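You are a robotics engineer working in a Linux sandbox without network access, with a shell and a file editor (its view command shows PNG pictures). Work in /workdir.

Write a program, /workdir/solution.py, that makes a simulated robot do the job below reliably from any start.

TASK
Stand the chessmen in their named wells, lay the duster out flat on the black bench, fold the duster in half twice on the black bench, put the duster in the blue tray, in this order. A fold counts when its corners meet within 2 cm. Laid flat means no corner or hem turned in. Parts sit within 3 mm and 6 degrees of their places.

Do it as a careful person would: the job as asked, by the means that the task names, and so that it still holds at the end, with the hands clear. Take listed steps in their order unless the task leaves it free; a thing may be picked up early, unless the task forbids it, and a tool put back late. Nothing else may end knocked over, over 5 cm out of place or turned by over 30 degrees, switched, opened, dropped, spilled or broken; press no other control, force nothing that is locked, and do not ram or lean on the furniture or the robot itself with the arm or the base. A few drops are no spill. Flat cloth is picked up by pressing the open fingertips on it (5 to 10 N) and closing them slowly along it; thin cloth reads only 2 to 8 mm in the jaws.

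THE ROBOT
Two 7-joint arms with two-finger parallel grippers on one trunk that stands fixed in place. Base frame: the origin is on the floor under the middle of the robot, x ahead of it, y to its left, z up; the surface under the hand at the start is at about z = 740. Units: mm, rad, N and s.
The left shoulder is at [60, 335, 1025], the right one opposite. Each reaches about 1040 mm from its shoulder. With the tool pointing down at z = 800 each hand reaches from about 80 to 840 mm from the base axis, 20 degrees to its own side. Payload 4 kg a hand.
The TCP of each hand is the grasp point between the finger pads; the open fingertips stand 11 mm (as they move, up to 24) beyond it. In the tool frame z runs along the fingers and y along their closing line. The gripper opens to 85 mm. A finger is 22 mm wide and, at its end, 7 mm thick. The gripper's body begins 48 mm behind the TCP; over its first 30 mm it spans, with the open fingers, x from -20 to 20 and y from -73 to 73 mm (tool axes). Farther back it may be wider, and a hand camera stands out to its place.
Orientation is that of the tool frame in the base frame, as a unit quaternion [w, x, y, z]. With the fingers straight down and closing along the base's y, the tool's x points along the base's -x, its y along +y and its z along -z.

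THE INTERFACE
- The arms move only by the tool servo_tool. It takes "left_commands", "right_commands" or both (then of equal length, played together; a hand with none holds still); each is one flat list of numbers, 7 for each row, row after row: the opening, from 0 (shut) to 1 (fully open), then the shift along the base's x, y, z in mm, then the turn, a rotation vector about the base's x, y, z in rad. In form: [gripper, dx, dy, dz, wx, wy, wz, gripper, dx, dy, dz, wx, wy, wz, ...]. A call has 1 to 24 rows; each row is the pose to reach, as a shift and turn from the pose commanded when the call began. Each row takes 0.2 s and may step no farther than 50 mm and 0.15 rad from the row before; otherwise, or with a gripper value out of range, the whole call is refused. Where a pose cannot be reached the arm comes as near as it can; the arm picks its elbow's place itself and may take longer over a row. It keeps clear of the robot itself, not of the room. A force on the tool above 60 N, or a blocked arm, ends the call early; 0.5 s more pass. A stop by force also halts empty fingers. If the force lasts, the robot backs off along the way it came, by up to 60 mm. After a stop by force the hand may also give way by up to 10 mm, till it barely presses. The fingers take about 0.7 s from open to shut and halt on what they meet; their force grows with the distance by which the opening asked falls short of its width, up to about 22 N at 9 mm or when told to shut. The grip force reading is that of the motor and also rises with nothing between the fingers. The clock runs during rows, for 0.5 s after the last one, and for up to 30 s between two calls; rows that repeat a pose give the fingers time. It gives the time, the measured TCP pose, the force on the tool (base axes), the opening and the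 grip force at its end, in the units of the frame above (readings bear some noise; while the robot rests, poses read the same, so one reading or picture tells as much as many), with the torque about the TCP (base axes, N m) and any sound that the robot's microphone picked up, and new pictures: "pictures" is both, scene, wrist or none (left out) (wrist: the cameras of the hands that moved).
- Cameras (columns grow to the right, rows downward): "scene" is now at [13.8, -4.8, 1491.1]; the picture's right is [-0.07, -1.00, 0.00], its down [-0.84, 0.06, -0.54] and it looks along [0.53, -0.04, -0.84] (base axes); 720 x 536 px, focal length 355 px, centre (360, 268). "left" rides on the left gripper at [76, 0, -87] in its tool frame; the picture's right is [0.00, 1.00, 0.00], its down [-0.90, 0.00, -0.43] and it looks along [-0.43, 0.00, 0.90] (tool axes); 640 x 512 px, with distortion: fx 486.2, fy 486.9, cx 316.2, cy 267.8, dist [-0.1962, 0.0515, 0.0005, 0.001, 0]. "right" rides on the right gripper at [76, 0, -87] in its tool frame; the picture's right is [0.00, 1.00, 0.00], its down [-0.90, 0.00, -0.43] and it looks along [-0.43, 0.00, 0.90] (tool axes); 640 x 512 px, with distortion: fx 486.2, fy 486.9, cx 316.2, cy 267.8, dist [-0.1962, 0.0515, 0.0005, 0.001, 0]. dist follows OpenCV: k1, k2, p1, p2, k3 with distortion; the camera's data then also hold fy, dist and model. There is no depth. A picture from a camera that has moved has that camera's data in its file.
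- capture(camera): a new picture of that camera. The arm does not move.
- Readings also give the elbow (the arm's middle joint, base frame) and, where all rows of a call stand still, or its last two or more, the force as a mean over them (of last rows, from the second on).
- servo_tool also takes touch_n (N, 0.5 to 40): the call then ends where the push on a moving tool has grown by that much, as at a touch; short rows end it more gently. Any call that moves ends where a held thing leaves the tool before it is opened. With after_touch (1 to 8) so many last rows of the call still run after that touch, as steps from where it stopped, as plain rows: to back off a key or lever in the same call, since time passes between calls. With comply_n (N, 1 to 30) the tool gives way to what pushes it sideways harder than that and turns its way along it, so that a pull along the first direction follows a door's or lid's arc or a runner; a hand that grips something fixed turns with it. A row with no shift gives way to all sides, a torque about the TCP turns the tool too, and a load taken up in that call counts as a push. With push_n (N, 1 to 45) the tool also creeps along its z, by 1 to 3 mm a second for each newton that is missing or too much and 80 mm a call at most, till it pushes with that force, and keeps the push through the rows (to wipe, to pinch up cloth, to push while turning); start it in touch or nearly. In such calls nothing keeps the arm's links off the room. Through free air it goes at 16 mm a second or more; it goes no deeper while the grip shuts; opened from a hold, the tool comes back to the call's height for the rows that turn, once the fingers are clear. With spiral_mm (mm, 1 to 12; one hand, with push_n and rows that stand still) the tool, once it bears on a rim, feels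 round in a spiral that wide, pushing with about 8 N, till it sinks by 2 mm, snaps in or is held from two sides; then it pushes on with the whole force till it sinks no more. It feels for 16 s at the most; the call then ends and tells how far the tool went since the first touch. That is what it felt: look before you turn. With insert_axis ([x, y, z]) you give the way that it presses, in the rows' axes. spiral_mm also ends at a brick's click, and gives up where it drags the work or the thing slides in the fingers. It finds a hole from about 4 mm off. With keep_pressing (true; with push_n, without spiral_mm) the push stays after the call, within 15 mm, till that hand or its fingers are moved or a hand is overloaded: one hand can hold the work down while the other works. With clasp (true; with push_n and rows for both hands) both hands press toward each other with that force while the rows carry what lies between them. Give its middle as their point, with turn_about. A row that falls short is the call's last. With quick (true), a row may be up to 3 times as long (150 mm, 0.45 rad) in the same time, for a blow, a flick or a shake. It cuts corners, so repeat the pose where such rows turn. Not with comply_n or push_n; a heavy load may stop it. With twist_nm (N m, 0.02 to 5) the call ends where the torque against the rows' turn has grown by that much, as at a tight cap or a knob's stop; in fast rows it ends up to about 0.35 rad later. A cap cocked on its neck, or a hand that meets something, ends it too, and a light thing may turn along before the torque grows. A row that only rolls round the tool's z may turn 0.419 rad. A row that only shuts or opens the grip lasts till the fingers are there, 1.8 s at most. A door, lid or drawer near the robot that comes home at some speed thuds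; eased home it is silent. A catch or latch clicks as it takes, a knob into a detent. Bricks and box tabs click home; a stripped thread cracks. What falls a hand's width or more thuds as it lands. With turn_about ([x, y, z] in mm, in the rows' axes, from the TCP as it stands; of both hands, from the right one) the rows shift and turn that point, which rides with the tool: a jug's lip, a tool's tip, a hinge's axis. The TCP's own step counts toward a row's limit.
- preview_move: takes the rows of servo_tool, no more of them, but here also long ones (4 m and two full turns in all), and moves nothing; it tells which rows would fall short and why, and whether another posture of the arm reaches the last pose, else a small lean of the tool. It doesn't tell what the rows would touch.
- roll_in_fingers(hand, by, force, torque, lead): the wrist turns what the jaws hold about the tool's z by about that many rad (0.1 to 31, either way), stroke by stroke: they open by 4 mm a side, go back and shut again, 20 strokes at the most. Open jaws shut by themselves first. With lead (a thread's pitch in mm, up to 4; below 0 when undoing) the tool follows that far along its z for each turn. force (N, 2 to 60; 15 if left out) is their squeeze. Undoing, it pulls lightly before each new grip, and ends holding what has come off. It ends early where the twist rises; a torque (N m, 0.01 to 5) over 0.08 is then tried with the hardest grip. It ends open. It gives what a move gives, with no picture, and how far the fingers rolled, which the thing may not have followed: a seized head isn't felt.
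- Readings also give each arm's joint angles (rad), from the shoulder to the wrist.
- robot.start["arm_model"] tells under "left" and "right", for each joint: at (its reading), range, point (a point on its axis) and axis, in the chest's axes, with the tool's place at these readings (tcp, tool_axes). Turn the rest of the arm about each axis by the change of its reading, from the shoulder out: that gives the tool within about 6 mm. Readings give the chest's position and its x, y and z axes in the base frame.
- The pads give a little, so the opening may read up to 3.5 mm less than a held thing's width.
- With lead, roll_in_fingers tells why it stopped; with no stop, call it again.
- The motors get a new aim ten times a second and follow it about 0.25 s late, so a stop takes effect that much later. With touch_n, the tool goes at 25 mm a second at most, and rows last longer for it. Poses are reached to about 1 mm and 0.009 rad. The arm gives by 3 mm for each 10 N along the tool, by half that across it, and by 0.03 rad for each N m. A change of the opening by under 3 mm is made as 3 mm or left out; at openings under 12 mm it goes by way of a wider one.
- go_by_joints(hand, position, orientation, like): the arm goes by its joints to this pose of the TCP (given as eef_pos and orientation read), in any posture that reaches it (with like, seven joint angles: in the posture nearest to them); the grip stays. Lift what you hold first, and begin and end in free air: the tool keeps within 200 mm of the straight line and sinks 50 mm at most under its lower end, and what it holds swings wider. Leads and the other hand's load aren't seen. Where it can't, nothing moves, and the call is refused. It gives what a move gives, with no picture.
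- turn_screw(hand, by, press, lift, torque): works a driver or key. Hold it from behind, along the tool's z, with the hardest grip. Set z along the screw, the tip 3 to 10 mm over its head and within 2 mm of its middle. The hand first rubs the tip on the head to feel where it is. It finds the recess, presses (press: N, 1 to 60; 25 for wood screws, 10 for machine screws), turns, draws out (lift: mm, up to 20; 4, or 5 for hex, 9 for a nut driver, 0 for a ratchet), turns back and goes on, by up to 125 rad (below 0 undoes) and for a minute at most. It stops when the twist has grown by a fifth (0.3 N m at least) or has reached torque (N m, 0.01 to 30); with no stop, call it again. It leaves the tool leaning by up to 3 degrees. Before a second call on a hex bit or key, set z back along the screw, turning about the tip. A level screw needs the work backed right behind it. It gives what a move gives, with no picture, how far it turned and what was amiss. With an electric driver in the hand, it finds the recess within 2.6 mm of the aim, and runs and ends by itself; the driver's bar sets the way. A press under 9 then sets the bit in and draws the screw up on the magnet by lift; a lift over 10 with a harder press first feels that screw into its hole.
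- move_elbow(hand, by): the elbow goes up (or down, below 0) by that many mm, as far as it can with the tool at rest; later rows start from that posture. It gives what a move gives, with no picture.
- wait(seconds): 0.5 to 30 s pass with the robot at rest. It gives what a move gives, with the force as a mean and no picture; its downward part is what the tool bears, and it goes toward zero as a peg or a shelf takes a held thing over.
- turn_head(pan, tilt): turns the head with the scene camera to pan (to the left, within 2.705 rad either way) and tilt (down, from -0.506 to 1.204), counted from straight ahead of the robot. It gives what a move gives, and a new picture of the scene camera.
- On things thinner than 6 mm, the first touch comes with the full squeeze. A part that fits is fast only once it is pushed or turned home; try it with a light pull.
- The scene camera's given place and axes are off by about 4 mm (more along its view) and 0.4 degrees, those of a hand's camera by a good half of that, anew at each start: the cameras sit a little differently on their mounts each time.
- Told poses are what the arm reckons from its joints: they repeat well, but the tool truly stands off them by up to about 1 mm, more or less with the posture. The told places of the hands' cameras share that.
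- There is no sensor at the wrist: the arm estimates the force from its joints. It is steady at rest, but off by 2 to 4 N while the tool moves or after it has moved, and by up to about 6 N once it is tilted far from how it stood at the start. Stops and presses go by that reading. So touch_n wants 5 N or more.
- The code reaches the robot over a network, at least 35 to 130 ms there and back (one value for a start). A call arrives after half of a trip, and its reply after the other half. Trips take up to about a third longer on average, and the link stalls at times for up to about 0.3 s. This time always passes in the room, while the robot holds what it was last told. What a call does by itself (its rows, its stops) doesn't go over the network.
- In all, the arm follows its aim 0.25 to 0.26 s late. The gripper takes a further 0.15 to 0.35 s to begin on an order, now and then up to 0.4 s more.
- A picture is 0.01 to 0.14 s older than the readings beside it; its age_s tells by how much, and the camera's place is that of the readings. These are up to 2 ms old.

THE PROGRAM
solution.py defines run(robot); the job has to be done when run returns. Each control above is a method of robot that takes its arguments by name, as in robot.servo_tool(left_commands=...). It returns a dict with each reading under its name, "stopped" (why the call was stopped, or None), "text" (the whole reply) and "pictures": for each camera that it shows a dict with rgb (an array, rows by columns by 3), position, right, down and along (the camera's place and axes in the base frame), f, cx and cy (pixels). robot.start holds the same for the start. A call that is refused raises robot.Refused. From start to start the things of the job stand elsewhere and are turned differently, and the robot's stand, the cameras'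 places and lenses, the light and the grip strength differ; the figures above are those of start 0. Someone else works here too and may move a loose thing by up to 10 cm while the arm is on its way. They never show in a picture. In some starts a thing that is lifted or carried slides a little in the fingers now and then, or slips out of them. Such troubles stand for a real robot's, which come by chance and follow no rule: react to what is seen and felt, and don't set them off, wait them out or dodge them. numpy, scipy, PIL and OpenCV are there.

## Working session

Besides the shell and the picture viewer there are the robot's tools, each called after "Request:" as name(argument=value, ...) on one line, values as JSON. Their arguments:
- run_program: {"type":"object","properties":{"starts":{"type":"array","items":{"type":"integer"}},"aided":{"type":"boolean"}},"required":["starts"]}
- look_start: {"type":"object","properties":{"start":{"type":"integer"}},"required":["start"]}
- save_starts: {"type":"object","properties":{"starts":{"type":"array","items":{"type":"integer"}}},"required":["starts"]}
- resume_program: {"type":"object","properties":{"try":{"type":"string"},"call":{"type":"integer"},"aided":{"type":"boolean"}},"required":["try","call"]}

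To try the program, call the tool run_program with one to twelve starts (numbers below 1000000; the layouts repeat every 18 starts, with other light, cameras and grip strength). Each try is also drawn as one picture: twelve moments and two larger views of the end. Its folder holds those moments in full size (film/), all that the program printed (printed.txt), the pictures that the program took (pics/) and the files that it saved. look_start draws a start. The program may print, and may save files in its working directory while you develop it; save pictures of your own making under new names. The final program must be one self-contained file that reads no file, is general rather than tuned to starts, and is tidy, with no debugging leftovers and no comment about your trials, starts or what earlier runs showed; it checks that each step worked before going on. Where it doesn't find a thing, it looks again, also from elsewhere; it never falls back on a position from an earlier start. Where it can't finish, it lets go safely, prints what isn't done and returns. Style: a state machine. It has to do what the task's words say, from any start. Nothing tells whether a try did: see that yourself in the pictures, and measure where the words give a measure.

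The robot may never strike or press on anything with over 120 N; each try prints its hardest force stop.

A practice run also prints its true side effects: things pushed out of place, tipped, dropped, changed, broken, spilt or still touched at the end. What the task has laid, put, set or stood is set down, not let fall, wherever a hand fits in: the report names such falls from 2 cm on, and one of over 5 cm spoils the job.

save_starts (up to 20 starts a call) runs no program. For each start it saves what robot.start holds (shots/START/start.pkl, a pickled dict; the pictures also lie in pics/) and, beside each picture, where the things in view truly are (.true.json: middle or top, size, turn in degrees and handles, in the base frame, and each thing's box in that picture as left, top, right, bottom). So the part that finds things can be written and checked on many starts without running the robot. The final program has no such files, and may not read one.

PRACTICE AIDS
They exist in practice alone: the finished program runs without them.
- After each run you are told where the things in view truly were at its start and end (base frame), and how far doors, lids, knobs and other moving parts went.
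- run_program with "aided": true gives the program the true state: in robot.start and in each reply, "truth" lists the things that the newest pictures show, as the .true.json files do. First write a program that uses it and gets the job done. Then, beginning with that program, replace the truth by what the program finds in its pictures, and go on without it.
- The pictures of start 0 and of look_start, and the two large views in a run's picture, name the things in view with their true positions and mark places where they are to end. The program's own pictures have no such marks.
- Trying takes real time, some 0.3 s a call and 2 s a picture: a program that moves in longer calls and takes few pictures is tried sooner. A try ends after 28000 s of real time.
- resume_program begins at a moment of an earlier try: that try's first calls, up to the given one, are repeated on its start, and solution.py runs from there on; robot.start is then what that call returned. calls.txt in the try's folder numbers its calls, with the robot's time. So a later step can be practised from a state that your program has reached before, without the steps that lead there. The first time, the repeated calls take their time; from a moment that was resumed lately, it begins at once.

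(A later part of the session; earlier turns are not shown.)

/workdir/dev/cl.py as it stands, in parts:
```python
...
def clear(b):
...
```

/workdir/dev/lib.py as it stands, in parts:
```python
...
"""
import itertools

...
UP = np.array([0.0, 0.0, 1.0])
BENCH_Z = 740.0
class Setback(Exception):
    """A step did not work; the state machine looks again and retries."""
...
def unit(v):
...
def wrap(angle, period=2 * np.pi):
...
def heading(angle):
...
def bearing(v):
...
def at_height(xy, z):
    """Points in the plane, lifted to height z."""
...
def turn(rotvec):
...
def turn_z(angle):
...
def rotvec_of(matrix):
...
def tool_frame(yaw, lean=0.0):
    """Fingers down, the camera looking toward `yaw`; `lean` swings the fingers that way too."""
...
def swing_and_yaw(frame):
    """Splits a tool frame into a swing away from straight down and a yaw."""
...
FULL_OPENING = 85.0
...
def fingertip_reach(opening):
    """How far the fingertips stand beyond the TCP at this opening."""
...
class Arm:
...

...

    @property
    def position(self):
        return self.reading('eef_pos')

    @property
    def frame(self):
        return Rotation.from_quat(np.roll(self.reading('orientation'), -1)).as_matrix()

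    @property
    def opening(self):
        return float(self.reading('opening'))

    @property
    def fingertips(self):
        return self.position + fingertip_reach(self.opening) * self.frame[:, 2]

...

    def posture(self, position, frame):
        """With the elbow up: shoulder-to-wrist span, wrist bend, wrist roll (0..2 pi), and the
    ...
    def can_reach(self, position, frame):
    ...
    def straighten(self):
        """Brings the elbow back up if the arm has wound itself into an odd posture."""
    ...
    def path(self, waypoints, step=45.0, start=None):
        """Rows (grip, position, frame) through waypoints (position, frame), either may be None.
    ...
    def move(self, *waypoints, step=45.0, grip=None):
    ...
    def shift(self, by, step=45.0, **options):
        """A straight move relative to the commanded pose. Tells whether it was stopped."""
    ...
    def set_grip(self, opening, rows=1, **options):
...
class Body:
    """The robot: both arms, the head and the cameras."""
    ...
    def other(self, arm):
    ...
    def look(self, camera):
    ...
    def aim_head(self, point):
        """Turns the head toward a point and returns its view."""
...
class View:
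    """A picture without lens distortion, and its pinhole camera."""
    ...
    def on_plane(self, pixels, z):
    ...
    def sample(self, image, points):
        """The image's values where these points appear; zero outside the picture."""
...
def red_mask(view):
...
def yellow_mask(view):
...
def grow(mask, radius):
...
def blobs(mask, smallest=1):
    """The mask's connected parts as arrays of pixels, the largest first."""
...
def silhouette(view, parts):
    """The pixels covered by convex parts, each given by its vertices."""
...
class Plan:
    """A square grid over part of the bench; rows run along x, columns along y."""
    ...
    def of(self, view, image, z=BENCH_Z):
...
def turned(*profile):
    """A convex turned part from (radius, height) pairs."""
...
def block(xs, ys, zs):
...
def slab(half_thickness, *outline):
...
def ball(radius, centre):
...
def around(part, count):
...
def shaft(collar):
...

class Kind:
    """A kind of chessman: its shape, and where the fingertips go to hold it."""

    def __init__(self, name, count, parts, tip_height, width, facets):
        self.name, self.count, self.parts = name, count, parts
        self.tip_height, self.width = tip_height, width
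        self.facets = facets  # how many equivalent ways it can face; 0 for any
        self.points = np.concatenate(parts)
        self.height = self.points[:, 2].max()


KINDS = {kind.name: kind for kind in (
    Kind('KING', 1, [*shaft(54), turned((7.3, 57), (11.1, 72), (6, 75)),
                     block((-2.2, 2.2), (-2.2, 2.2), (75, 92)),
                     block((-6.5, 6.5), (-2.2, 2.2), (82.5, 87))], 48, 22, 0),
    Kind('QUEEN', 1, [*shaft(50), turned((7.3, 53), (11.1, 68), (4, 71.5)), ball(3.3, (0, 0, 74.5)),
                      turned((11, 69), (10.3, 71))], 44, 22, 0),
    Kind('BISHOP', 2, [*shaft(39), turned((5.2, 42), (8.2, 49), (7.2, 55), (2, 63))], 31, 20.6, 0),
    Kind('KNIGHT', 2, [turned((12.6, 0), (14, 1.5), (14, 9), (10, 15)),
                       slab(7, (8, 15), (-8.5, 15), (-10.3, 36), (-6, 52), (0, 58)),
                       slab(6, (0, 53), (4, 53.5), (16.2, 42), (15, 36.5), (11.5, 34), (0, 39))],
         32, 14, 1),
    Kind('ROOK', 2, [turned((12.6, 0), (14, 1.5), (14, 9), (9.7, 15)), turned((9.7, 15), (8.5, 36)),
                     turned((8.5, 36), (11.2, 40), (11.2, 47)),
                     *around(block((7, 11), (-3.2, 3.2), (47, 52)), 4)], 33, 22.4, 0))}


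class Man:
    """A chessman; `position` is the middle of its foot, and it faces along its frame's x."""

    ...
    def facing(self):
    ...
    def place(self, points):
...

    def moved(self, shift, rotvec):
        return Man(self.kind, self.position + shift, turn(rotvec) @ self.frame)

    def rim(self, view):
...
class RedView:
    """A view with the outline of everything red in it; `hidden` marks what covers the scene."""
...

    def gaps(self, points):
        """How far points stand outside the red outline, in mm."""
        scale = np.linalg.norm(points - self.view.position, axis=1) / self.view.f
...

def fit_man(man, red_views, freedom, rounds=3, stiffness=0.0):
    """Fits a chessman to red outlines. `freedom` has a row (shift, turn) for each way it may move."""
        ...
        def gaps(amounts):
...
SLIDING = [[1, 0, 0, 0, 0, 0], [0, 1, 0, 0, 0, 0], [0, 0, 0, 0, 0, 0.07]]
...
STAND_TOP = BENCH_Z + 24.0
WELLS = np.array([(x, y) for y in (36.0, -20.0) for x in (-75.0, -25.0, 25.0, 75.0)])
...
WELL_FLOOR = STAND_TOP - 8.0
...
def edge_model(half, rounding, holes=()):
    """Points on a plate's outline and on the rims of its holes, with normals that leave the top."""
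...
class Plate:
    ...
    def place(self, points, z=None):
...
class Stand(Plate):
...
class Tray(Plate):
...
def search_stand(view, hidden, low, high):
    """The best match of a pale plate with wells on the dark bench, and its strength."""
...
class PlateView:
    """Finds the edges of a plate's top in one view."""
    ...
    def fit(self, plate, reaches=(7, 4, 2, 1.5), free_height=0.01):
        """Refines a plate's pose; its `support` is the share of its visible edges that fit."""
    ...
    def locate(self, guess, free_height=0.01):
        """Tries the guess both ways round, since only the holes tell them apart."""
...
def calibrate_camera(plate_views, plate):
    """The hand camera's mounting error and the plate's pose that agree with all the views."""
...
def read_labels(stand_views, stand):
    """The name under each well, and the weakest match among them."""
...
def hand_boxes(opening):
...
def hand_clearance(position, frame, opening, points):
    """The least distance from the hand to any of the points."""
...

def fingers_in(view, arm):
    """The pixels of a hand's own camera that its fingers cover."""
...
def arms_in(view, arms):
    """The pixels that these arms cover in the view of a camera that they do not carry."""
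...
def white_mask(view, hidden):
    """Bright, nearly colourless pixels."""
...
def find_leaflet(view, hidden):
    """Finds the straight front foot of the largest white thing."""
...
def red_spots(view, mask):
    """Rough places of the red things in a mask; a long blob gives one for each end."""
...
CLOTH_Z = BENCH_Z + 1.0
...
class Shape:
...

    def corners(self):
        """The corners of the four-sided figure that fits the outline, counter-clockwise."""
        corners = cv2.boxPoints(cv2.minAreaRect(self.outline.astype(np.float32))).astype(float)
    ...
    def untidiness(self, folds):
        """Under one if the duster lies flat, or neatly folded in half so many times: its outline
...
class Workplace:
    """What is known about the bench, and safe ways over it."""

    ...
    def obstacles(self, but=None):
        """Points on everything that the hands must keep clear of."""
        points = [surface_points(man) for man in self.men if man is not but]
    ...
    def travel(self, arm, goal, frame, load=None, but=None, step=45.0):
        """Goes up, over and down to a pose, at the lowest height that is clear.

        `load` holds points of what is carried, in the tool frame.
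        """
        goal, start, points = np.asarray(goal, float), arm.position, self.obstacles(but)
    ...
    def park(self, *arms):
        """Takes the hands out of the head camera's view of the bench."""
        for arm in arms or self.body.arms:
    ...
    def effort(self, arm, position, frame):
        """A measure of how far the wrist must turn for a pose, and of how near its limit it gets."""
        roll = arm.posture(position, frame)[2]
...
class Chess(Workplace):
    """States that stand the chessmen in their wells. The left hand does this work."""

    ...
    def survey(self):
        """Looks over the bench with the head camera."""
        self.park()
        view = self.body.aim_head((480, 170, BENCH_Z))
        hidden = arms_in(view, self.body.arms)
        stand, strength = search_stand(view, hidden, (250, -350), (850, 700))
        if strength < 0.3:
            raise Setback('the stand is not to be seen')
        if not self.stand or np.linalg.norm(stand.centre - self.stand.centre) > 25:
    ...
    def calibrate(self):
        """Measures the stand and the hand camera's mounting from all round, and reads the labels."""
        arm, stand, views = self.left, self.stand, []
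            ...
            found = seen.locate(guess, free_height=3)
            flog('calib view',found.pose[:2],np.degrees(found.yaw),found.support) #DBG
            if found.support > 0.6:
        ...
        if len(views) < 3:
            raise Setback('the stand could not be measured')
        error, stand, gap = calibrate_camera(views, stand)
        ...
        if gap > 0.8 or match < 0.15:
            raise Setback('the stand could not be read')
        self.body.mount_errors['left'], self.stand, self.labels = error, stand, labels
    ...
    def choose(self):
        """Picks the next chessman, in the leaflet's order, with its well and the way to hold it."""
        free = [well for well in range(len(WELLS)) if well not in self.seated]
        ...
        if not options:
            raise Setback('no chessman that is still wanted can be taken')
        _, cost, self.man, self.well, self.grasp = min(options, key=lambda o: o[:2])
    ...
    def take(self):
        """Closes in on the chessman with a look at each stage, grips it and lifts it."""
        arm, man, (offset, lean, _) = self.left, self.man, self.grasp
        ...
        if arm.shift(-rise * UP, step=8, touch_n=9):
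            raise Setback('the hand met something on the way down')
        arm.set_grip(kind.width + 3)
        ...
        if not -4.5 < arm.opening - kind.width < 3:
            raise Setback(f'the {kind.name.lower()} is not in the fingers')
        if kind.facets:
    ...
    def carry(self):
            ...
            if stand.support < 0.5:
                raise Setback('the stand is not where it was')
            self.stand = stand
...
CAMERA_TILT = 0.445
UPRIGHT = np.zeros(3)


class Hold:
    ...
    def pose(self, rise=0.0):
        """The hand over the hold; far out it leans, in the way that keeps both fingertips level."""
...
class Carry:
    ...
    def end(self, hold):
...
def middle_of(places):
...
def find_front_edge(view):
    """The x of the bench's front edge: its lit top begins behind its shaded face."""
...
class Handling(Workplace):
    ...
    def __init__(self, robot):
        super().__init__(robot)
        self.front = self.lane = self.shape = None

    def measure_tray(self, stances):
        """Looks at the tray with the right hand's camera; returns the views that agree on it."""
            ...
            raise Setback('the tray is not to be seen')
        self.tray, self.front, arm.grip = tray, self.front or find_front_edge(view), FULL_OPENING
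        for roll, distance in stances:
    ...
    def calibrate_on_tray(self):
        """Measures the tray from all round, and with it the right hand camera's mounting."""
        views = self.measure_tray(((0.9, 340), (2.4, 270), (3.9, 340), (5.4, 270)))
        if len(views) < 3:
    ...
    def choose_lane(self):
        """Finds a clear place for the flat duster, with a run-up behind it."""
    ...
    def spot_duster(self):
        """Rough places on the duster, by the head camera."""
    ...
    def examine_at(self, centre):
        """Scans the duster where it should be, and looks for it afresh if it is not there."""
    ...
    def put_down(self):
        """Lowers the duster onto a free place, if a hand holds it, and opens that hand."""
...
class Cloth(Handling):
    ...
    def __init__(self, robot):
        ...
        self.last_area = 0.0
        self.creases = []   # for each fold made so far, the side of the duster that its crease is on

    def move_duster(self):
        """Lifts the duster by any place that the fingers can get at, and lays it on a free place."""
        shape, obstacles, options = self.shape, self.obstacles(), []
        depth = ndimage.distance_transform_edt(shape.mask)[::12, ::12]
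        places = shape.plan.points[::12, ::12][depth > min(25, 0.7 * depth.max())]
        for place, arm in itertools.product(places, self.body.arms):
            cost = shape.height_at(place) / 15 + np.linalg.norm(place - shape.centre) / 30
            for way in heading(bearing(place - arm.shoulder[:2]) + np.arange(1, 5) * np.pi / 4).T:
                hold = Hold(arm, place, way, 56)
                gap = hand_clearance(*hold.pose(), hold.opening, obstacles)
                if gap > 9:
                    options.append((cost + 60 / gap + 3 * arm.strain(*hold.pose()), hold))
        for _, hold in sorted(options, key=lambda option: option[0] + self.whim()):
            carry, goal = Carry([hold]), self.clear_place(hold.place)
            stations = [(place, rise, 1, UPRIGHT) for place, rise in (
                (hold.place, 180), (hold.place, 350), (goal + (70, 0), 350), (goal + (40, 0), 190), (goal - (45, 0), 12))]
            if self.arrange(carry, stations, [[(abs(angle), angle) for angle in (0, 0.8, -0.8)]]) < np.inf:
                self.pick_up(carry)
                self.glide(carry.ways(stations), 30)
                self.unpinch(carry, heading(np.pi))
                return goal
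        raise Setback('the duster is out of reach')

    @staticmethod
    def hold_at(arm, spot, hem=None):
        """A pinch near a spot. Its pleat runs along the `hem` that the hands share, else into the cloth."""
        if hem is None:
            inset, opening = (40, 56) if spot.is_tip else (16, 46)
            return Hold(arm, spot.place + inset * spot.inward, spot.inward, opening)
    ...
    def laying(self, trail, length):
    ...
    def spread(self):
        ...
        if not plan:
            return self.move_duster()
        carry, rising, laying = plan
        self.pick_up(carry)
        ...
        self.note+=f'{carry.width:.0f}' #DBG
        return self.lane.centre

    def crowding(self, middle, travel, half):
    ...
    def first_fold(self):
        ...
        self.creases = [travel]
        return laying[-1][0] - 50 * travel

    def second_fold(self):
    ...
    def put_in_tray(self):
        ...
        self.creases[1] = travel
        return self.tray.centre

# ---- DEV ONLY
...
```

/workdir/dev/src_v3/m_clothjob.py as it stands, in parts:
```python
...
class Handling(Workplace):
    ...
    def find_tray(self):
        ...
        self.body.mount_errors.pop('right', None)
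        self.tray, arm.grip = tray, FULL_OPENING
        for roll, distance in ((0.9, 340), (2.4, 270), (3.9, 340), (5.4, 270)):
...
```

View /workdir/pics/m.png

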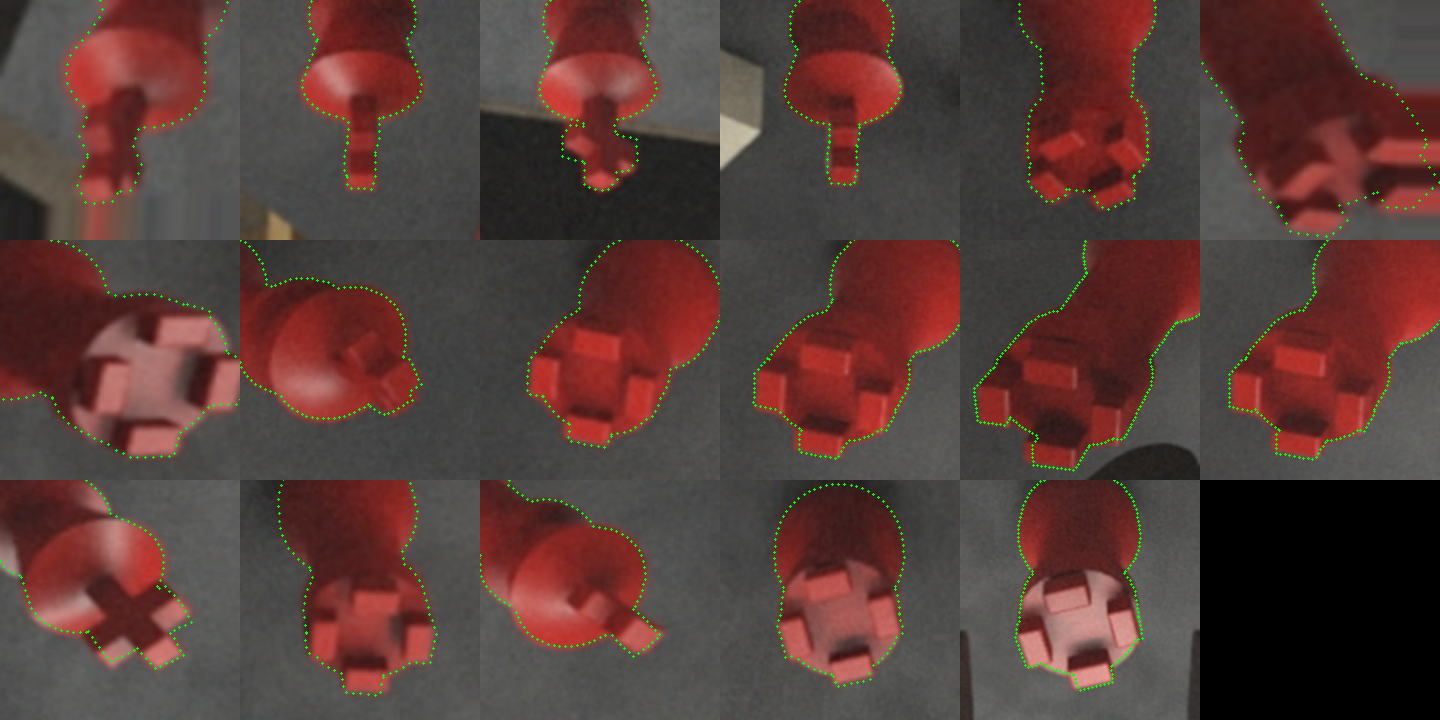

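```bash
cd /workdir && cat > dev/t_face2.py <<'E'
import sys,glob,json; sys.path.insert(0,'dev')
from lib import *
from scipy.optimize import minimize
err=np.array([0.39,-1.38,-2.72,*np.radians([.13,.17,.2])])
def reds(ns): return [RedView(View(loadpic(f'runs/010_start7/pics/{n:03d}_left.png'),err)) for n in ns]
def king(p): return Kind('KING',1,[*shaft(54),turned((7.3,57),(p[5],72),(6,75)),block((-p[0],p[0]),(-p[1],p[1]),(75,92)),block((-p[2],p[2]),(-p[1],p[1]),(p[3],p[4]))],48,22,2)
def rook(p): return Kind('ROOK',2,[turned((12.6,0),(14,1.5),(14,9),(9.7,15)),turned((9.7,15),(8.5,36)),turned((8.5,36),(p[3],40),(p[3],p[4])),*around(block((p[0],p[1]),(-p[2],p[2]),(47,52)),4)],33,22.4,4)
def top_cost(man,red,z):
    rim=man.rim(red.view); rim=man.place(rim[rim[:,2]>z]); rim=rim[red.view.sample(red.clear,rim)>.99]
    return np.mean(np.minimum(red.gaps(rim)**2,2)) if len(rim)>5 else 0
for make,p0,c,yaw,ns,z,per in ((king,[2.2,2.2,6.5,82.5,87,11.1],(375,319),57,(17,20,24,56,106,155),70,180),(rook,[7,11,3.2,11.2,47],(385,155),93,(26,31,83,85,91,93,130,179,181),44,90)):
    R=reds(ns); p=np.array(p0,float)
    for it in range(2):
        men=[fit_man(Man(make(p),at_height(c,740),turn_z(np.radians(yaw))),[r],SLIDING[:2]) for r in R]
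        f=lambda q:sum(top_cost(Man(make(q),m.position,m.frame),r,z) for m,r in zip(men,R))+.01*np.sum((q-p0)**2)
        r=minimize(f,p,method='Powell',options=dict(maxfev=250,xtol=.02)); p=r.x; log(np.round(p,2).tolist(),r.fun,f(np.array(p0,float)))
    A=np.arange(-per/2,per/2,2); tot=0
    for m,r,n in zip(men,R,ns):
        cs=np.array([top_cost(Man(make(p),m.position,turn_z(np.radians(yaw+a))),r,z) for a in A]); tot=tot+cs
        log(n,A[cs.argmin()],cs.min(),np.median(cs))
    log('all',A[tot.argmin()])
E
time python3 dev/t_face2.py
```

```text
[2.7, 2.46, 7.61, 81.75, 86.86, 11.81] 0.43 2.65
[2.74, 2.46, 7.68, 81.99, 86.98, 11.82] 0.35 2.92
17 6.0 0.04 0.72
20 0.0 0.07 0.73
24 0.0 0.04 0.69
56 2.0 0.05 0.53
106 0.0 0.09 0.65
155 0.0 0.03 0.45
all 0.0
[6.23, 10.67, 3.95, 11.49, 47.65] 0.57 2.87
[6.23, 10.68, 3.95, 11.49, 47.64] 0.55 2.95
26 -1.0 0.04 0.7
31 -1.0 0.05 0.67
83 -1.0 0.03 0.45
85 1.0 0.03 0.66
91 1.0 0.02 0.83
93 1.0 0.03 0.68
130 -1.0 0.07 0.6
179 -1.0 0.04 0.28
181 1.0 0.23 0.55
all -1.0
real	0m17.542s
user	0m17.688s
sys	0m0.252s
```

```bash
cd /workdir && cp -r src dev/src_v4 && python3 - <<'E'
import re
p='src/e_chess.py'; s=open(p).read()
a=s.index('class Kind:'); b=s.index('class Man:')
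s=s[:a]+'''class Kind:
    """A kind of chessman: its shape, and where the pads go to hold it."""

    def __init__(self, name, count, parts, grip_height, width, facets=0, ornament=None):
        self.name, self.count, self.parts = name, count, parts
        self.grip_height, self.width = grip_height, width
        self.facets = facets      # in how many ways it looks the same; 0 if it is round
        self.ornament = ornament  # the height above which a turned piece shows its facing
        self.flat = facets == 1   # the jaws take it by its flat sides
        self.points = np.concatenate(parts)
        self.height = self.points[:, 2].max()


KINDS = {kind.name: kind for kind in (
    Kind('KING', 1, [*shaft(54), turned((7.3, 57), (11.7, 72), (6, 75)), block((-2.6, 2.6), (-2.5, 2.5), (75, 92)),
                     block((-7.6, 7.6), (-2.5, 2.5), (82, 87))], 67, 22.8, 2, 70),
    Kind('QUEEN', 1, [*shaft(50), turned((7.3, 53), (11.1, 68), (4, 71.5)), ball(3.3, (0, 0, 74.5)),
                      turned((11, 69), (10.3, 71))], 63, 22),
    Kind('BISHOP', 2, [*shaft(39), turned((5.2, 42), (8.2, 49), (7.2, 55), (2, 63))], 50, 20.6),
    Kind('KNIGHT', 2, [turned((12.6, 0), (14, 1.5), (14, 9), (10, 15)),
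                       slab(7, (8, 15), (-8.5, 15), (-10.3, 36), (-6, 52), (0, 58)),
                       slab(6, (0, 53), (4, 53.5), (16.2, 42), (15, 36.5), (11.5, 34), (0, 39))], 51, 14, 1),
    Kind('ROOK', 2, [turned((12.6, 0), (14, 1.5), (14, 9), (9.7, 15)), turned((9.7, 15), (8.5, 36)),
                     turned((8.5, 36), (11.4, 40), (11.4, 47.6)),
                     *around(block((6.3, 10.7), (-3.9, 3.9), (47, 52)), 4)], 52, 22.4, 4, 44))}


'''+s[b:]
s=s.replace('''    def moved(self, shift, rotvec):
        return Man(self.kind, self.position + shift, turn(rotvec) @ self.frame)
''','''    @property
    def envelope(self):
        """Points about 6 mm apart that enclose it."""
        ring, points = heading(np.arange(10) * np.pi / 5).T, []
        for z in np.append(np.arange(0, self.kind.height, 6.0), self.kind.height):
            near = self.kind.points[np.abs(self.kind.points[:, 2] - z) < 4]
            points.append(at_height(ring * (np.hypot(near[:, 0], near[:, 1]).max() if len(near) else 10.0), z))
        return self.place(np.concatenate(points))

    def moved(self, shift, rotvec):
        """Shifted, and turned about its middle."""
        frame = turn(rotvec) @ self.frame
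        return Man(self.kind, self.middle + shift - self.kind.height / 2 * frame[:, 2], frame)
''')
a=s.index('def fit_man(')
s=s[:a]+'''def fit_man(man, red_views, freedom, rounds=3, stiffness=0.0, above=-1.0):
    """Fits a chessman, from a height on it upward, to red outlines.

    `freedom` has a row (shift, turn) for each way that it may move.
    """
    freedom = np.asarray(freedom, float)
    total, hold = np.zeros(len(freedom)), np.diag(np.broadcast_to(stiffness, len(freedom)))
    for softness in np.geomspace(2.5, 0.5, rounds):
        rims = [man.rim(red.view) for red in red_views]
        whole = sum(map(len, rims))
        rims = [rim[red.shows(man.place(rim)) & (rim[:, 2] > above)] for red, rim in zip(red_views, rims)]
        if sum(map(len, rims)) < max(0.25 * whole, 20):
            return Man(man.kind, man.position, man.frame)

        def gaps(amounts):
            trial = man.moved(*np.split(amounts @ freedom, 2))
            return np.concatenate([red.gaps(trial.place(rim)) for red, rim in zip(red_views, rims)])

        amounts = np.zeros(len(freedom))
        for _ in range(6):
            now = gaps(amounts)
            slopes = np.stack([gaps(amounts + e) - gaps(amounts - e)
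                               for e in 0.25 * np.eye(len(freedom))], 1) / 0.5
            weighted = slopes.T / (1 + (now / softness) ** 2)
            amounts -= np.linalg.solve(weighted @ slopes + hold + 0.3 * np.eye(len(freedom)),
                                       weighted @ now + hold @ (total + amounts))
        misfit = np.minimum(np.abs(gaps(amounts)), 3.0).mean()
        total += amounts
        man = man.moved(*np.split(amounts @ freedom, 2))
        man.misfit = misfit
    return man


TUMBLING = np.diag([1, 1, 1, 0.03, 0.03, 0.03])
SLIDING = TUMBLING[:2]
SPINNING = np.array([*SLIDING, (0, 0, 0, 0, 0, 0.07)])


def best_facing(sightings, angles):
    """The turn about its own axis that best explains a chessman's ornament in sightings (man, red view)."""
    costs = np.zeros(len(angles))
    for (k, angle), (man, red) in itertools.product(enumerate(angles), sightings):
        trial = Man(man.kind, man.position, man.frame @ turn_z(angle))
        rim = trial.rim(red.view)
        rim = trial.place(rim[rim[:, 2] > man.kind.ornament])
        costs[k] += np.minimum(red.gaps(rim[red.shows(rim)]) ** 2, 2).mean() if red.shows(rim).sum() > 10 else 0
    return angles[(costs + 0.01 * np.abs(angles)).argmin()]


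def fit_standing(man, red_views):
    """Fits a standing chessman's place and facing."""
    kind = man.kind
    man = fit_man(man, red_views, SPINNING if kind.flat else SLIDING)
    if kind.ornament and man.misfit < 1.2:
        angles = np.arange(-np.pi / kind.facets, np.pi / kind.facets, np.pi / 72)
        angle = best_facing([(man, red) for red in red_views], angles)
        man = fit_man(man.moved(0, angle * UP), red_views, SLIDING, 2)
    return man


def standing_men(red_views, foot):
    """Fits of each kind, standing about here; the best first."""
    fits = [fit_standing(Man(kind, foot, turn_z(facing)), red_views)
            for kind in KINDS.values() for facing in np.arange(8 if kind.flat else 1) * np.pi / 4]
    return sorted(fits, key=lambda man: man.misfit)


def fallen_men(red_views, middle, axis):
    """Fits of each kind, lying about here along an axis; the best first."""
    fits = []
    for kind, way in itertools.product(KINDS.values(), (axis, -axis)):
        level = unit(np.cross(UP, way))
        for roll in np.arange({1: 8, 2: 2}.get(kind.facets, 1)) * 2 * np.pi / (8 if kind.flat else 4):
            frame = np.column_stack([np.cross(level, way), level, way]) @ turn_z(roll)
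            fits.append(fit_man(Man(kind, middle - 0.43 * kind.height * way, frame), red_views, TUMBLING, 5))
    return sorted(fits, key=lambda man: man.misfit)


def red_lumps(red_views, around):
    """What is red in all the views, near a place: the middle and the long axis of each lump."""
    cells = Plan(around - 75, around + 75, 2.5).points[:, :, None]
    cells = at_height(np.repeat(cells, 46, 2), BENCH_Z + 1 + 2.5 * np.arange(46))
    red = sum(view.shows(cells) & (view.gaps(cells) < 0.8) for view in red_views)
    shown = sum(view.shows(cells) for view in red_views)
    labels, count = ndimage.label((red == shown) & (red >= max(len(red_views) - 1, 2)))
    lumps = [cells[labels == k + 1] for k in range(count)]
    return [(lump.mean(0), np.linalg.svd(lump - lump.mean(0), full_matrices=False)[2][0])
            for lump in lumps if len(lump) > 400]


def beyond_doubt(fits):
    """The best of these fits if it is close and no other kind comes near it."""
    best = fits[0]
    rival = next(man for man in fits if man.kind is not best.kind)
    flog('  fit',best.kind.name,best.position,'face',np.degrees(best.facing),'axis',np.round(best.frame[:,2],2).tolist(),best.misfit,rival.kind.name,rival.misfit) #DBG
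    return best if best.misfit < 0.45 and rival.misfit > 1.35 * best.misfit else None
'''
s=s.replace('''    def gaps(self, points):
        """How far points''','''    def shows(self, points):
        return self.view.sample(self.clear, points) > 0.99

    def gaps(self, points):
        """How far points''')
open(p,'w').write(s)

p='src/g_hand.py'; s=open(p).read()
s=s.replace('''def fingers_in(view, arm):''','''def lowest_point(position, frame, opening):
    boxes = hand_boxes(opening)
    return position[2] + np.minimum(boxes[:, 0] * frame[2], boxes[:, 1] * frame[2]).sum(1).min()


def fingers_in(view, arm):''')
open(p,'w').write(s)
E
cat > src/j_workplace.py <<'E'

# ---------------------------------------------------------------- the workplace

CAMERA_IN_TOOL = np.array([76.0, 0.0, -87.0])


class Workplace:
    """What is known about the bench, and safe ways over it."""

    def __init__(self, robot):
        self.body = Body(robot)
        self.left, self.right = self.body.arms
        self.front = self.stand = self.leaflet = self.tray = None
        self.heap = None   # points on the duster, while it is only in the way
        self.loose = []    # chessmen on the bench
        self.seated = {}   # chessmen by well, turned as in the stand's axes
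        self.spots = []    # red things that are not recognised yet
        self.failures = 0  # setbacks since the job last got on
        self.chance = np.random.default_rng(0)

    def whim(self):
        """A cost by chance that grows with the failures, so that a plan that failed is not just repeated."""
        return self.chance.uniform(0, min(self.failures, 4))

    def seated_man(self, well):
        man = self.seated[well]
        return Man(man.kind, self.stand.place(WELLS[well], WELL_FLOOR), turn_z(self.stand.yaw) @ man.frame)

    @property
    def men(self):
        return self.loose + [self.seated_man(well) for well in self.seated]

    def loose_places(self):
        return [man.middle[:2] for man in self.loose] + self.spots

    def obstacles(self, but=None):
        """Points on everything that the hands must keep clear of."""
        points = [np.zeros((0, 3)), *(man.envelope for man in self.men if man is not but)]
        points += [Man(KINDS['KING'], at_height(spot, BENCH_Z), np.eye(3)).envelope for spot in self.spots]
        if self.stand:
            points.append(self.stand.place(Plan(-Stand.half, Stand.half + 1, 10).points.reshape(-1, 2)))
        if self.leaflet:
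            points.append(self.leaflet.points)
        if self.tray:
            points.append(self.tray.place(edge_model(Tray.half, 0)[0][::2]))
        if self.heap is not None:
            points.append(self.heap)
        return np.concatenate(points)

    def travel(self, arm, goal, frame, load=None, step=45.0):
        """Goes up, over and down to a pose, at the lowest height that is clear.

        `load` holds points of what is carried, in the tool frame.
        """
        goal, start, points = np.asarray(goal, float), arm.position, self.obstacles()
        outward = unit((start + goal)[:2] / 2 - arm.shoulder[:2])

        def safe(position, row_frame):
            if (not 250 < arm.posture(position, row_frame)[0] < 728
                    or lowest_point(position, row_frame, arm.grip) < BENCH_Z + 14
                    or hand_clearance(position, row_frame, arm.grip, points) < 14):
                return False
            if load is None:
                return True
            carried = position + load @ row_frame.T
            near = points[np.linalg.norm(points - carried.mean(0), axis=1) < 80]
            return (carried[:, 2].min() > BENCH_Z + 14
                    and np.linalg.norm(near[:, None] - carried, axis=2).min(initial=np.inf) > 14)

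        lowest = min(start[2], goal[2])
        for rise, bow in itertools.product(np.arange(0, 330, 20), (0, 70)):
            height = lowest + rise
            first, last = at_height(start, max(height, start[2])), at_height(goal, max(height, goal[2]))
            across = [(last, frame)]
            if bow:
                across.insert(0, ((first + last) / 2 + at_height(bow * outward, 0), None))
            if all(safe(*row[1:]) for row in arm.path(across, 25.0, start=first)):
                ends = [(first, None)] if first[2] > start[2] + 1 else []
                return arm.move(*ends, *across, *([(goal, frame)] if last[2] > goal[2] + 1 else []), step=step)
        raise Setback(f'there is no clear way for the {arm.name} hand')

    def park(self, *arms):
        """Takes the hands out of the head camera's view of the bench."""
        for arm in arms or self.body.arms:
            place = np.array([380.0, 560.0 if arm is self.left else -480.0, 1060.0])
            if np.linalg.norm(arm.position - place) > 20:
                self.travel(arm, place, tool_frame(arm.side * np.pi / 2))
                arm.straighten()

    def look_poses(self, arm, target, distance, slant, yaws, lean=0.0):
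        """Hand poses (yaw, position, frame) from which its camera sees the target `slant` off the vertical."""
        points, poses = self.obstacles(), []
        for yaw in yaws:
            frame = tool_frame(yaw, max(slant - 0.42, lean))
            eye = target + distance * at_height(-np.sin(slant) * heading(yaw), np.cos(slant))
            position = eye - frame @ CAMERA_IN_TOOL
            if arm.can_reach(position, frame) and hand_clearance(position, frame, arm.grip, points) > 18:
                poses.append((yaw, position, frame))
        return poses

    def effort(self, arm, position, frame):
        """A measure of how far the wrist must turn for a pose, and of how near its limit it gets."""
        roll = arm.posture(position, frame)[2]
        return abs(roll - arm.roll) + 4 * max(abs(roll - np.pi) - 2.3, 0)

    def look_down(self, arm, target, distance):
        """A view of a place from above, and what the fingers hide in it; None if it is out of reach."""
        arm.grip = FULL_OPENING
        poses = self.look_poses(arm, target, distance, 0.1, np.arange(12) * np.pi / 6, lean=-0.3)
        if not poses:
            return None
        self.travel(arm, *min(poses, key=lambda pose: self.effort(arm, *pose[1:]) + 2 * self.whim())[1:])
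        view = self.body.look(arm.name)
        return view, fingers_in(view, arm)

    def overviews(self, point):
        """Views of the bench, each with what the robot hides in it: first the head's, then the hands'."""
        self.park()
        for aside in (0, 0.4, -0.4):
            view = self.body.aim_head(turn_z(aside) @ at_height(point, BENCH_Z))
            yield view, arms_in(view, self.body.arms)
        for arm in self.body.arms[::1 if point[1] > 0 else -1]:
            for x, y in ((400, 480), (620, 480), (620, 110), (400, 110)):
                sight = self.look_down(arm, np.array([x, arm.side * y, BENCH_Z]), 470)
                if sight:
                    yield sight
            self.park(arm)

    def known_red(self, view, margin, but=None):
        return grow(silhouette(view, [part for man in self.men if man is not but for part in man.parts]), margin)

    def note_stand(self, view, hidden):
        """Looks for the stand in an overview, and notes it if it is new or has moved."""
        stand, strength = search_stand(view, hidden, (250, -350), (850, 700))
        flog('stand seen',stand.pose,strength) #DBG
        if strength > 0.3 and not self.stand:
            self.stand = stand
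        elif strength > 0.3 and np.linalg.norm(stand.centre - self.stand.centre) > 20:
            self.stand = Stand(*stand.centre, self.stand.yaw + wrap(stand.yaw - self.stand.yaw, np.pi))
        return strength > 0.3

    def note_red(self, view, hidden):
        """Forgets the loose chessmen that an overview shows to be gone, and notes new red things."""
        red, shown = red_mask(view) & ~hidden, view.valid & ~hidden
        if self.leaflet:
            printed = silhouette(view, [self.leaflet.solid])
            red &= ~(printed & grow(white_mask(view, hidden), 3)) & ~ndimage.binary_erosion(printed, iterations=8)
        slack = 0.012 * view.f
        missing = shown & ~grow(red | yellow_mask(view), slack)
        self.loose = [man for man in self.loose
                      if np.sum(missing[outline := silhouette(view, man.parts)]) <= 0.3 * outline.sum()]
        for spot in red_spots(view, red & ~self.known_red(view, slack)):
            if all(np.linalg.norm(spot - other) > 30 for other in self.spots):
                self.spots.append(spot)
        flog('red',len(self.loose),len(self.seated),'spots',np.array(self.spots)) #DBG

    def survey_bench(self):
        """Looks for the leaflet, the stand and the chessmen; the more has failed, the farther it looks."""
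        self.spots, found = [], False
        for count, (view, hidden) in enumerate(self.overviews((480, 170))):
            found = found or self.note_stand(view, hidden)
            if count < 3 and not self.leaflet:
                self.leaflet = find_leaflet(view, hidden | grow(silhouette(view, [self.stand.solid] * found), 3)
                                            if found else hidden)
            self.note_red(view, hidden)
            if found and (len(self.men) + len(self.spots) >= len(WELLS) or count >= 4 * (self.failures - 1)):
                break
        return found
E
git init -q 2>/dev/null; rm -rf .git; rm src/k_chessjob.py; cat > src/k_chessjob.py <<'E'


# ---------------------------------------------------------------- standing the chessmen

PAD_HALF_LENGTH = 19.0
LEANS = np.radians([0, 10, -10, 20, -20, 30, -30])
RIGHTING_LEANS = np.radians([35, -55])


def standing_grasp(man, offset, lean):
    """The hand's pose for holding a standing chessman by its head, `offset` round from its facing."""
    frame = tool_frame(man.facing + offset, lean)
    pad_middle = man.position + man.kind.grip_height * UP
    return pad_middle - (fingertip_reach(man.kind.width) - PAD_HALF_LENGTH) * frame[:, 2], frame


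def fallen_grasp(man, offset, lean):
    """The hand's pose for holding a fallen chessman; `offset` is 0 or pi from the way to its foot.

    The pads' lowest corner goes just past its axis, under its head or, unless the hand leans, its waist.
    """
    frame = tool_frame(bearing(-man.frame[:, 2]) + offset, lean)
    corner = man.place([0, 0, man.kind.grip_height - 8 if lean else man.kind.height / 2])
    corner[2] = max(corner[2] - 11, BENCH_Z + 1.5)
    return corner + 11 * np.sign(lean) * frame[:, 0] - fingertip_reach(man.kind.width) * frame[:, 2], frame


def grasp_pose(man, offset, lean):
    return (standing_grasp if man.upright else fallen_grasp)(man, offset, lean)


class Chess(Workplace):
    """States that stand the chessmen in their wells. The left hand does this work."""

    def __init__(self, robot):
        super().__init__(robot)
        self.labels = None  # the name of each well
        self.man = None     # the chessman to take next, with its grasp, its well and its facing there
        self.grasp = self.well = self.facing = None
        self.held = None    # the chessman in the fingers, in the tool frame

    def survey(self):
        if not self.survey_bench():
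            raise Setback('the stand is not to be seen')
        return self.inspect if self.labels else self.calibrate

    def find_stand(self, view, hidden):
        """Fits the stand to a hand camera's view, where it was or else nearby; tells whether it could."""
        seen = PlateView(Stand, view, hidden)
        stand = seen.fit(self.stand, (4, 2, 1.5))
        if stand.support < 0.75:
            guess, _ = search_stand(view, ~seen.clear, self.stand.centre - 130, self.stand.centre + 130)
            stand = max(stand, seen.locate(guess), key=lambda plate: plate.support)
        flog('  stand',stand.pose[:2],np.degrees(stand.yaw),stand.support) #DBG
        if stand.support > 0.6:
            self.stand = stand
        return stand.support > 0.6

    def calibrate(self):
        """Measures the stand and the hand camera's mounting from all round, and reads the labels."""
        arm, stand, views = self.left, self.stand, []
        arm.set_grip(FULL_OPENING)
        base = bearing(stand.centre - arm.shoulder[:2]) + 0.1 * self.whim()
        for roll, distance in ((0.8, 270), (2.35, 240), (3.9, 270), (5.45, 240)):
            yaws = base + roll + np.array([0, 0.3, -0.3, 0.6, -0.6])
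            poses = self.look_poses(arm, stand.place((0, 0)), distance, 0.36, yaws)
            if not poses:
                continue
            self.travel(arm, *poses[0][1:])
            view = self.body.look('left')
            seen = PlateView(Stand, view, fingers_in(view, arm))
            guess, _ = search_stand(view, ~seen.clear, stand.centre - 120, stand.centre + 120)
            found = seen.locate(guess, free_height=3)
            flog('calib view',found.pose[:2],np.degrees(found.yaw),found.support) #DBG
            if found.support > 0.6:
                if np.linalg.norm(found.centre - stand.centre) > 14:
                    views = []
                self.stand = stand = found
                views.append(seen)
        if len(views) < 3:
            raise Setback('the stand could not be measured')
        error, stand, gap = calibrate_camera(views, stand)
        labels, match = read_labels(views, stand)
        flog('calib',np.round(error[:3],2).tolist(),np.degrees(error[3:]).round(2).tolist(),stand.pose[:2],np.degrees(stand.yaw),'gap',gap,labels,match) #DBG
        if gap > 0.8 or match < 0.15:
            raise Setback('the stand could not be read')
        self.body.mount_errors['left'], self.stand, self.labels = error, stand, labels
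        return self.identify

    def inspect(self):
        """Looks down on the stand to see which wells have their chessmen. Ends the work if all have."""
        sight = self.look_down(self.left, self.stand.place((0, 0)), 330)
        if not sight or not self.find_stand(*sight):
            raise Setback('the stand could not be measured')
        view, red = sight[0], red_mask(sight[0]) | sight[1]
        for well in list(self.seated):
            above_rim = [np.maximum(part, (-np.inf, -np.inf, STAND_TOP)) for part in self.seated_man(well).parts]
            flog('  inspect',well,red[silhouette(view, above_rim)].mean()) #DBG
            if red[silhouette(view, above_rim)].mean() < 0.82:
                del self.seated[well]
        self.note_red(*sight)
        return self.identify if len(self.seated) < len(WELLS) else None

    def red_view(self, but=None):
        """What the hand sees of red things; with a chessman as `but`, the others count as hiding it."""
        view = self.body.look('left')
        hidden = fingers_in(view, self.left) | yellow_mask(view)
        return RedView(view, hidden | self.known_red(view, 1, but) if but else hidden)

    def identify(self):
        """Looks at the red things from the side, to tell which chessmen they are and how they stand."""
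        known, tried = len(self.men), []
        while untried := [spot for spot in self.spots if all(spot is not other for other in tried)]:
            tried.append(min(untried, key=lambda spot: np.linalg.norm(spot - self.left.position[:2])))
            self.look_round(tried[-1])
        if len(self.men) >= len(WELLS):
            self.spots = []
        elif len(self.men) > known:
            return self.survey
        elif self.failures < 3:
            raise Setback('not all the chessmen are found')
        return self.choose

    def look_round(self, spot):
        """Looks at a red thing from one side after another, till it is recognised."""
        arm, views, yaws = self.left, [], []
        arm.grip = FULL_OPENING
        others = np.reshape([man.middle[:2] for man in self.men] + [s for s in self.spots if s is not spot], (-1, 2))

        def cost(pose):
            offsets = (others - spot) @ turn_z(pose[0])[:2, :2]
            crowding = np.sum((np.abs(offsets[:, 0]) < 115) * np.maximum(42 - np.abs(offsets[:, 1]), 0))
            repeating = sum(60 * max(1.3 - abs(wrap(pose[0] - yaw)), 0) for yaw in yaws)
            return crowding + repeating + 3 * self.effort(arm, *pose[1:]) + 5 * self.whim()

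        poses = self.look_poses(arm, at_height(spot, BENCH_Z + 30), 260, 0.8, np.arange(24) * np.pi / 12)
        while poses and len(views) < 5 and any(other is spot for other in self.spots):
            yaw, position, frame = min(poses, key=cost)
            self.travel(arm, position, frame)
            yaws.append(yaw)
            views.append(self.red_view())
            self.recognise_standing(views[-1])
            if len(views) > 2 and any(other is spot for other in self.spots):
                self.recognise_together(views, spot)

    def add_man(self, man):
        self.loose = [other for other in self.loose if np.linalg.norm(other.middle - man.middle) > 20] + [man]
        self.spots = [spot for spot in self.spots if np.linalg.norm(spot - man.middle[:2]) > 35]

    def recognise_standing(self, red):
        """Adds the chessmen that this view shows standing free."""
        view, known = red.view, self.known_red(red.view, 3)
        for pixels in blobs(red.mask, 300):
            rows = pixels[:, 1], pixels[:, 0]
            offset = view.on_plane(pixels.mean(0), BENCH_Z + 25) - view.position
            if (known[rows].mean() > 0.3 or red.clear[rows].mean() < 0.97 or np.linalg.norm(offset) > 380
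                    or np.hypot(*offset[:2]) < -0.7 * offset[2]):
                continue
            places = view.on_plane(pixels, BENCH_Z + 4)[:, :2]
            ranges = np.linalg.norm(places - view.position[:2], axis=1)
            man = beyond_doubt(standing_men([red], at_height(places[ranges < ranges.min() + 26].mean(0), BENCH_Z)))
            if man and grow(silhouette(view, man.parts), 3)[rows].mean() > 0.97:
                self.add_man(man)

    def recognise_together(self, views, spot):
        """Adds the chessmen near a spot that several views show, in whatever pose; drops an empty spot."""
        views = [RedView(red.view, ~grow(red.clear, 3) | self.known_red(red.view, 1)) for red in views]
        lumps = [lump for lump in red_lumps(views, spot)
                 if all(np.linalg.norm(lump[0] - man.middle) > 20 for man in self.men)]
        flog('  lumps',spot,[(np.round(a).tolist(),np.round(b,2).tolist()) for a,b in lumps]) #DBG
        for middle, axis in lumps:
            floor = STAND_TOP if self.stand.distance(middle) < 0 else BENCH_Z
            man = (middle[2] > floor + 17 and beyond_doubt(standing_men(views, at_height(middle, floor)))
                   or beyond_doubt(fallen_men(views, middle, axis)))
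            if man:
                self.add_man(man)
        if not lumps:
            self.spots = [other for other in self.spots if other is not spot]

    def choose(self):
        """Picks the next chessman, in the leaflet's order, with its well and the way to hold it."""
        free = [well for well in range(len(WELLS)) if well not in self.seated]
        if not free:
            return self.inspect
        for name in KINDS:
            options = [(*self.plan_transfer(man, well), man, well) for man in self.loose for well in free
                       if man.kind.name == name == self.labels[well]]
            cost, *plan = min(options, key=lambda option: option[0], default=(np.inf,))
            if cost < np.inf:
                self.grasp, self.facing, self.man, self.well = plan
                flog('choose',name,self.man.position,'well',self.well,np.degrees(np.array(self.grasp)),self.facing and np.degrees(self.facing),cost,'t',self.body.readings['t']) #DBG
                return self.take
        raise Setback('no chessman that is still wanted can be taken')

    def pose_cost(self, position, frame, opening, points):
        """Low for a hand pose with room around it and in easy reach, also from above."""
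        if not all(self.left.can_reach(position + rise * UP, frame) for rise in (0, 110)):
            return np.inf
        gap, roll = hand_clearance(position, frame, opening, points), self.left.posture(position, frame)[2]
        return np.inf if gap < 2.5 else 40 / min(gap, 16) + 2 * max(abs(roll - np.pi) - 2.2, 0) + self.whim() / 2

    def plan_righting(self, man, points, leans):
        """The cost of the best grasp of a fallen chessman, and that grasp. Only a leaning one can stand it up."""
        grasps = [(np.pi * (lean < 0), lean) for lean in leans] + [(np.pi, 0)] * (0 in leans)
        return min(((20 + 10 * (grasp[1] == 0) + self.pose_cost(*fallen_grasp(man, *grasp), 44, points), grasp)
                    for grasp in grasps), key=lambda option: option[0])

    def plan_transfer(self, man, well):
        """The cost of the best grasp, that grasp, and the facing in the well (None if it must be put aside first)."""
        kind, points = man.kind, self.obstacles(but=man)
        if not man.upright:
            return *self.plan_righting(man, points, [*RIGHTING_LEANS, 0]), None
        seated = Man(kind, self.stand.place(WELLS[well], WELL_FLOOR), turn_z(self.stand.yaw))
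        offsets = np.arange(0, 2 * np.pi, np.pi if kind.flat else np.pi / 12)
        best = (np.inf, None, None)
        for lean in LEANS:
            if best[0] < 5 + 12 * abs(lean):
                break
            takes = [self.pose_cost(*standing_grasp(man, offset, lean), kind.width + 14, points) for offset in offsets]
            puts = [self.pose_cost(*standing_grasp(seated, offset, lean), kind.width + 9, points) for offset in offsets]
            for (a, take), (b, put) in itertools.product(zip(offsets, takes), zip(offsets, puts)):
                cost = take + put + 12 * abs(lean) + 0.3 * abs(wrap(man.facing + a - self.stand.yaw - b))
                if cost < best[0] and (not kind.facets or abs(wrap(a - b, 2 * np.pi / kind.facets)) < 0.01):
                    best = (cost, (a, lean), b - a)
            if min(takes) + 60 < best[0] and self.failures:
                best = (min(takes) + 60, (offsets[np.argmin(takes)], lean), None)
        return best

    def take(self):
        """Closes in on the chessman with a look at each stage, grips it and lifts it."""
        arm, man, kind = self.left, self.man, self.man.kind
        opening = kind.width + 14 if man.upright else 44
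        near = kind.height - kind.grip_height + PAD_HALF_LENGTH + 12 if man.upright else 40
        arm.grip, views = FULL_OPENING, []
        for rise in (110, near):
            position, frame = grasp_pose(man, *self.grasp)
            if views:
                arm.move((position + rise * UP, frame), grip=opening)
            else:
                self.travel(arm, position + rise * UP, frame)
            views.append(self.red_view(but=man))
            self.check_place(man, views[-1])
        position, frame = grasp_pose(man, *self.grasp)
        arm.move((position + near * UP, frame))
        if arm.shift(-near * UP, step=8, touch_n=9):
            raise Setback('the hand met something on the way down')
        arm.set_grip(opening - 11)
        arm.set_grip(0)
        flog('  gripped',arm.opening,kind.width) #DBG
        self.loose.remove(man)
        if not (-4.5 < arm.opening - kind.width < 3 if man.upright else 9 < arm.opening < 32):
            arm.set_grip(opening)
            raise Setback(f'the {kind.name.lower()} is not in the fingers')
        if kind.flat and man.upright:
            man.frame = turn_z(swing_and_yaw(arm.frame)[1] - self.grasp[0])
        self.hold(man.moved(((arm.position - man.place([0, 0, kind.grip_height])) @ frame[:, 1]) * frame[:, 1], 0 * UP))
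        arm.shift(30 * UP, step=15)
        self.check_hold()
        return self.put_aside if self.facing is None else self.carry

    def check_place(self, man, red):
        """Corrects a loose chessman's pose by a close view, or finds that it is gone."""
        if man.upright:
            seen = fit_standing(man, [red])
            seen.frame = turn_z(man.facing + wrap(seen.facing - man.facing, 2 * np.pi / max(man.kind.facets, 1)))
        else:
            seen = fit_man(man, [red], SPINNING)
        flog('  hover',seen.position,np.degrees(seen.facing),seen.misfit) #DBG
        if seen.misfit > 0.8 or np.linalg.norm(seen.middle - man.middle) > 5:
            self.loose.remove(man)
            self.spots.append(man.middle[:2])
            raise Setback(f'the {man.kind.name.lower()} is not where it was')
        if abs(wrap(seen.facing - man.facing)) > 0.2:
            man.position, man.frame = seen.position, seen.frame
            raise Setback(f'the {man.kind.name.lower()} faces another way')
        man.position, man.frame = seen.position, seen.frame

    def hold(self, man):
        arm = self.left
        self.held = Man(man.kind, (man.position - arm.position) @ arm.frame, arm.frame.T @ man.frame)

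    def in_hand(self):
        arm, held = self.left, self.held
        return Man(held.kind, arm.position + arm.frame @ held.position, arm.frame @ held.frame)

    def check_hold(self):
        """Measures how the chessman sits in the fingers now, and returns that view."""
        arm, man = self.left, self.in_hand()
        if arm.opening < 4:
            raise Setback(f'the {man.kind.name.lower()} slipped from the fingers')
        red = self.red_view(but=man)
        x, y, z = arm.frame.T
        lever = man.middle - arm.position
        freedom = [[*way, 0, 0, 0] for way in (x, y, z)] + [[*np.cross(0.02 * way, lever), *0.02 * way] for way in (y, x)]
        seen = fit_man(man, [red], freedom, 4, stiffness=[3, 20, 3, 3, 20])
        if seen.misfit > 0.4:
            starts = [man.moved(ahead * x + deeper * z + np.cross(tilt * y, lever), tilt * y)
                      for ahead in (-5, 0, 5) for deeper in (0, 8) for tilt in (-0.3, 0, 0.3)]
            seen = min((fit_man(start, [red], freedom, 4, stiffness=[0.3, 10, 0.3, 0.3, 10]) for start in starts),
                       key=lambda fit: fit.misfit)
        flog('  in hand',(seen.position-man.position)@arm.frame,np.degrees(rotvec_of(seen.frame@man.frame.T)@arm.frame),seen.misfit,'o',arm.opening) #DBG
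        if seen.misfit < 0.7:
            self.hold(seen)
        return red

    def holding_pose(self, foot, frame):
        """The hand's pose that brings the held chessman to this pose."""
        hand = frame @ self.held.frame.T
        return foot - hand @ self.held.position, hand

    def over_well(self, height):
        return self.holding_pose(self.stand.place(WELLS[self.well], height), turn_z(self.stand.yaw + self.facing))

    def carry(self):
        """Brings the chessman over its well, and makes sure by sight that the well is there."""
        for height in (45, 110, 45, 110, 45):
            before = self.stand.place(WELLS[self.well])
            self.travel(self.left, *self.over_well(STAND_TOP + height), self.held.envelope, step=35)
            view = self.check_hold().view
            found = self.find_stand(view, fingers_in(view, self.left))
            if found and np.linalg.norm(self.stand.place(WELLS[self.well]) - before) < 5:
                return self.seat
        raise Setback('the stand is not where it was')

    def seat(self):
        """Lines the chessman up just over its well, lowers it till it touches, and lets go if it is in."""
        arm, kind = self.left, self.held.kind
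        for attempt in range(5):
            if self.pose_cost(*self.over_well(WELL_FLOOR), kind.width + 9, self.obstacles()) == np.inf:
                raise Setback(f'the {kind.name.lower()} sits badly in the fingers')
            for _ in range(3):
                position, frame = self.over_well(STAND_TOP + 5)
                arm.move((position, frame), step=20)
                self.check_hold()
                if np.linalg.norm(self.over_well(STAND_TOP + 5)[0] - position) < 2:
                    break
            miss = self.stand.place(WELLS[self.well]) - self.in_hand().position
            arm.shift(at_height(miss[:2] + 1.5 * (attempt > 1) * heading(2.1 * attempt), 0))
            arm.shift((WELL_FLOOR - 4 - self.in_hand().position[2]) * UP, step=3, touch_n=7)
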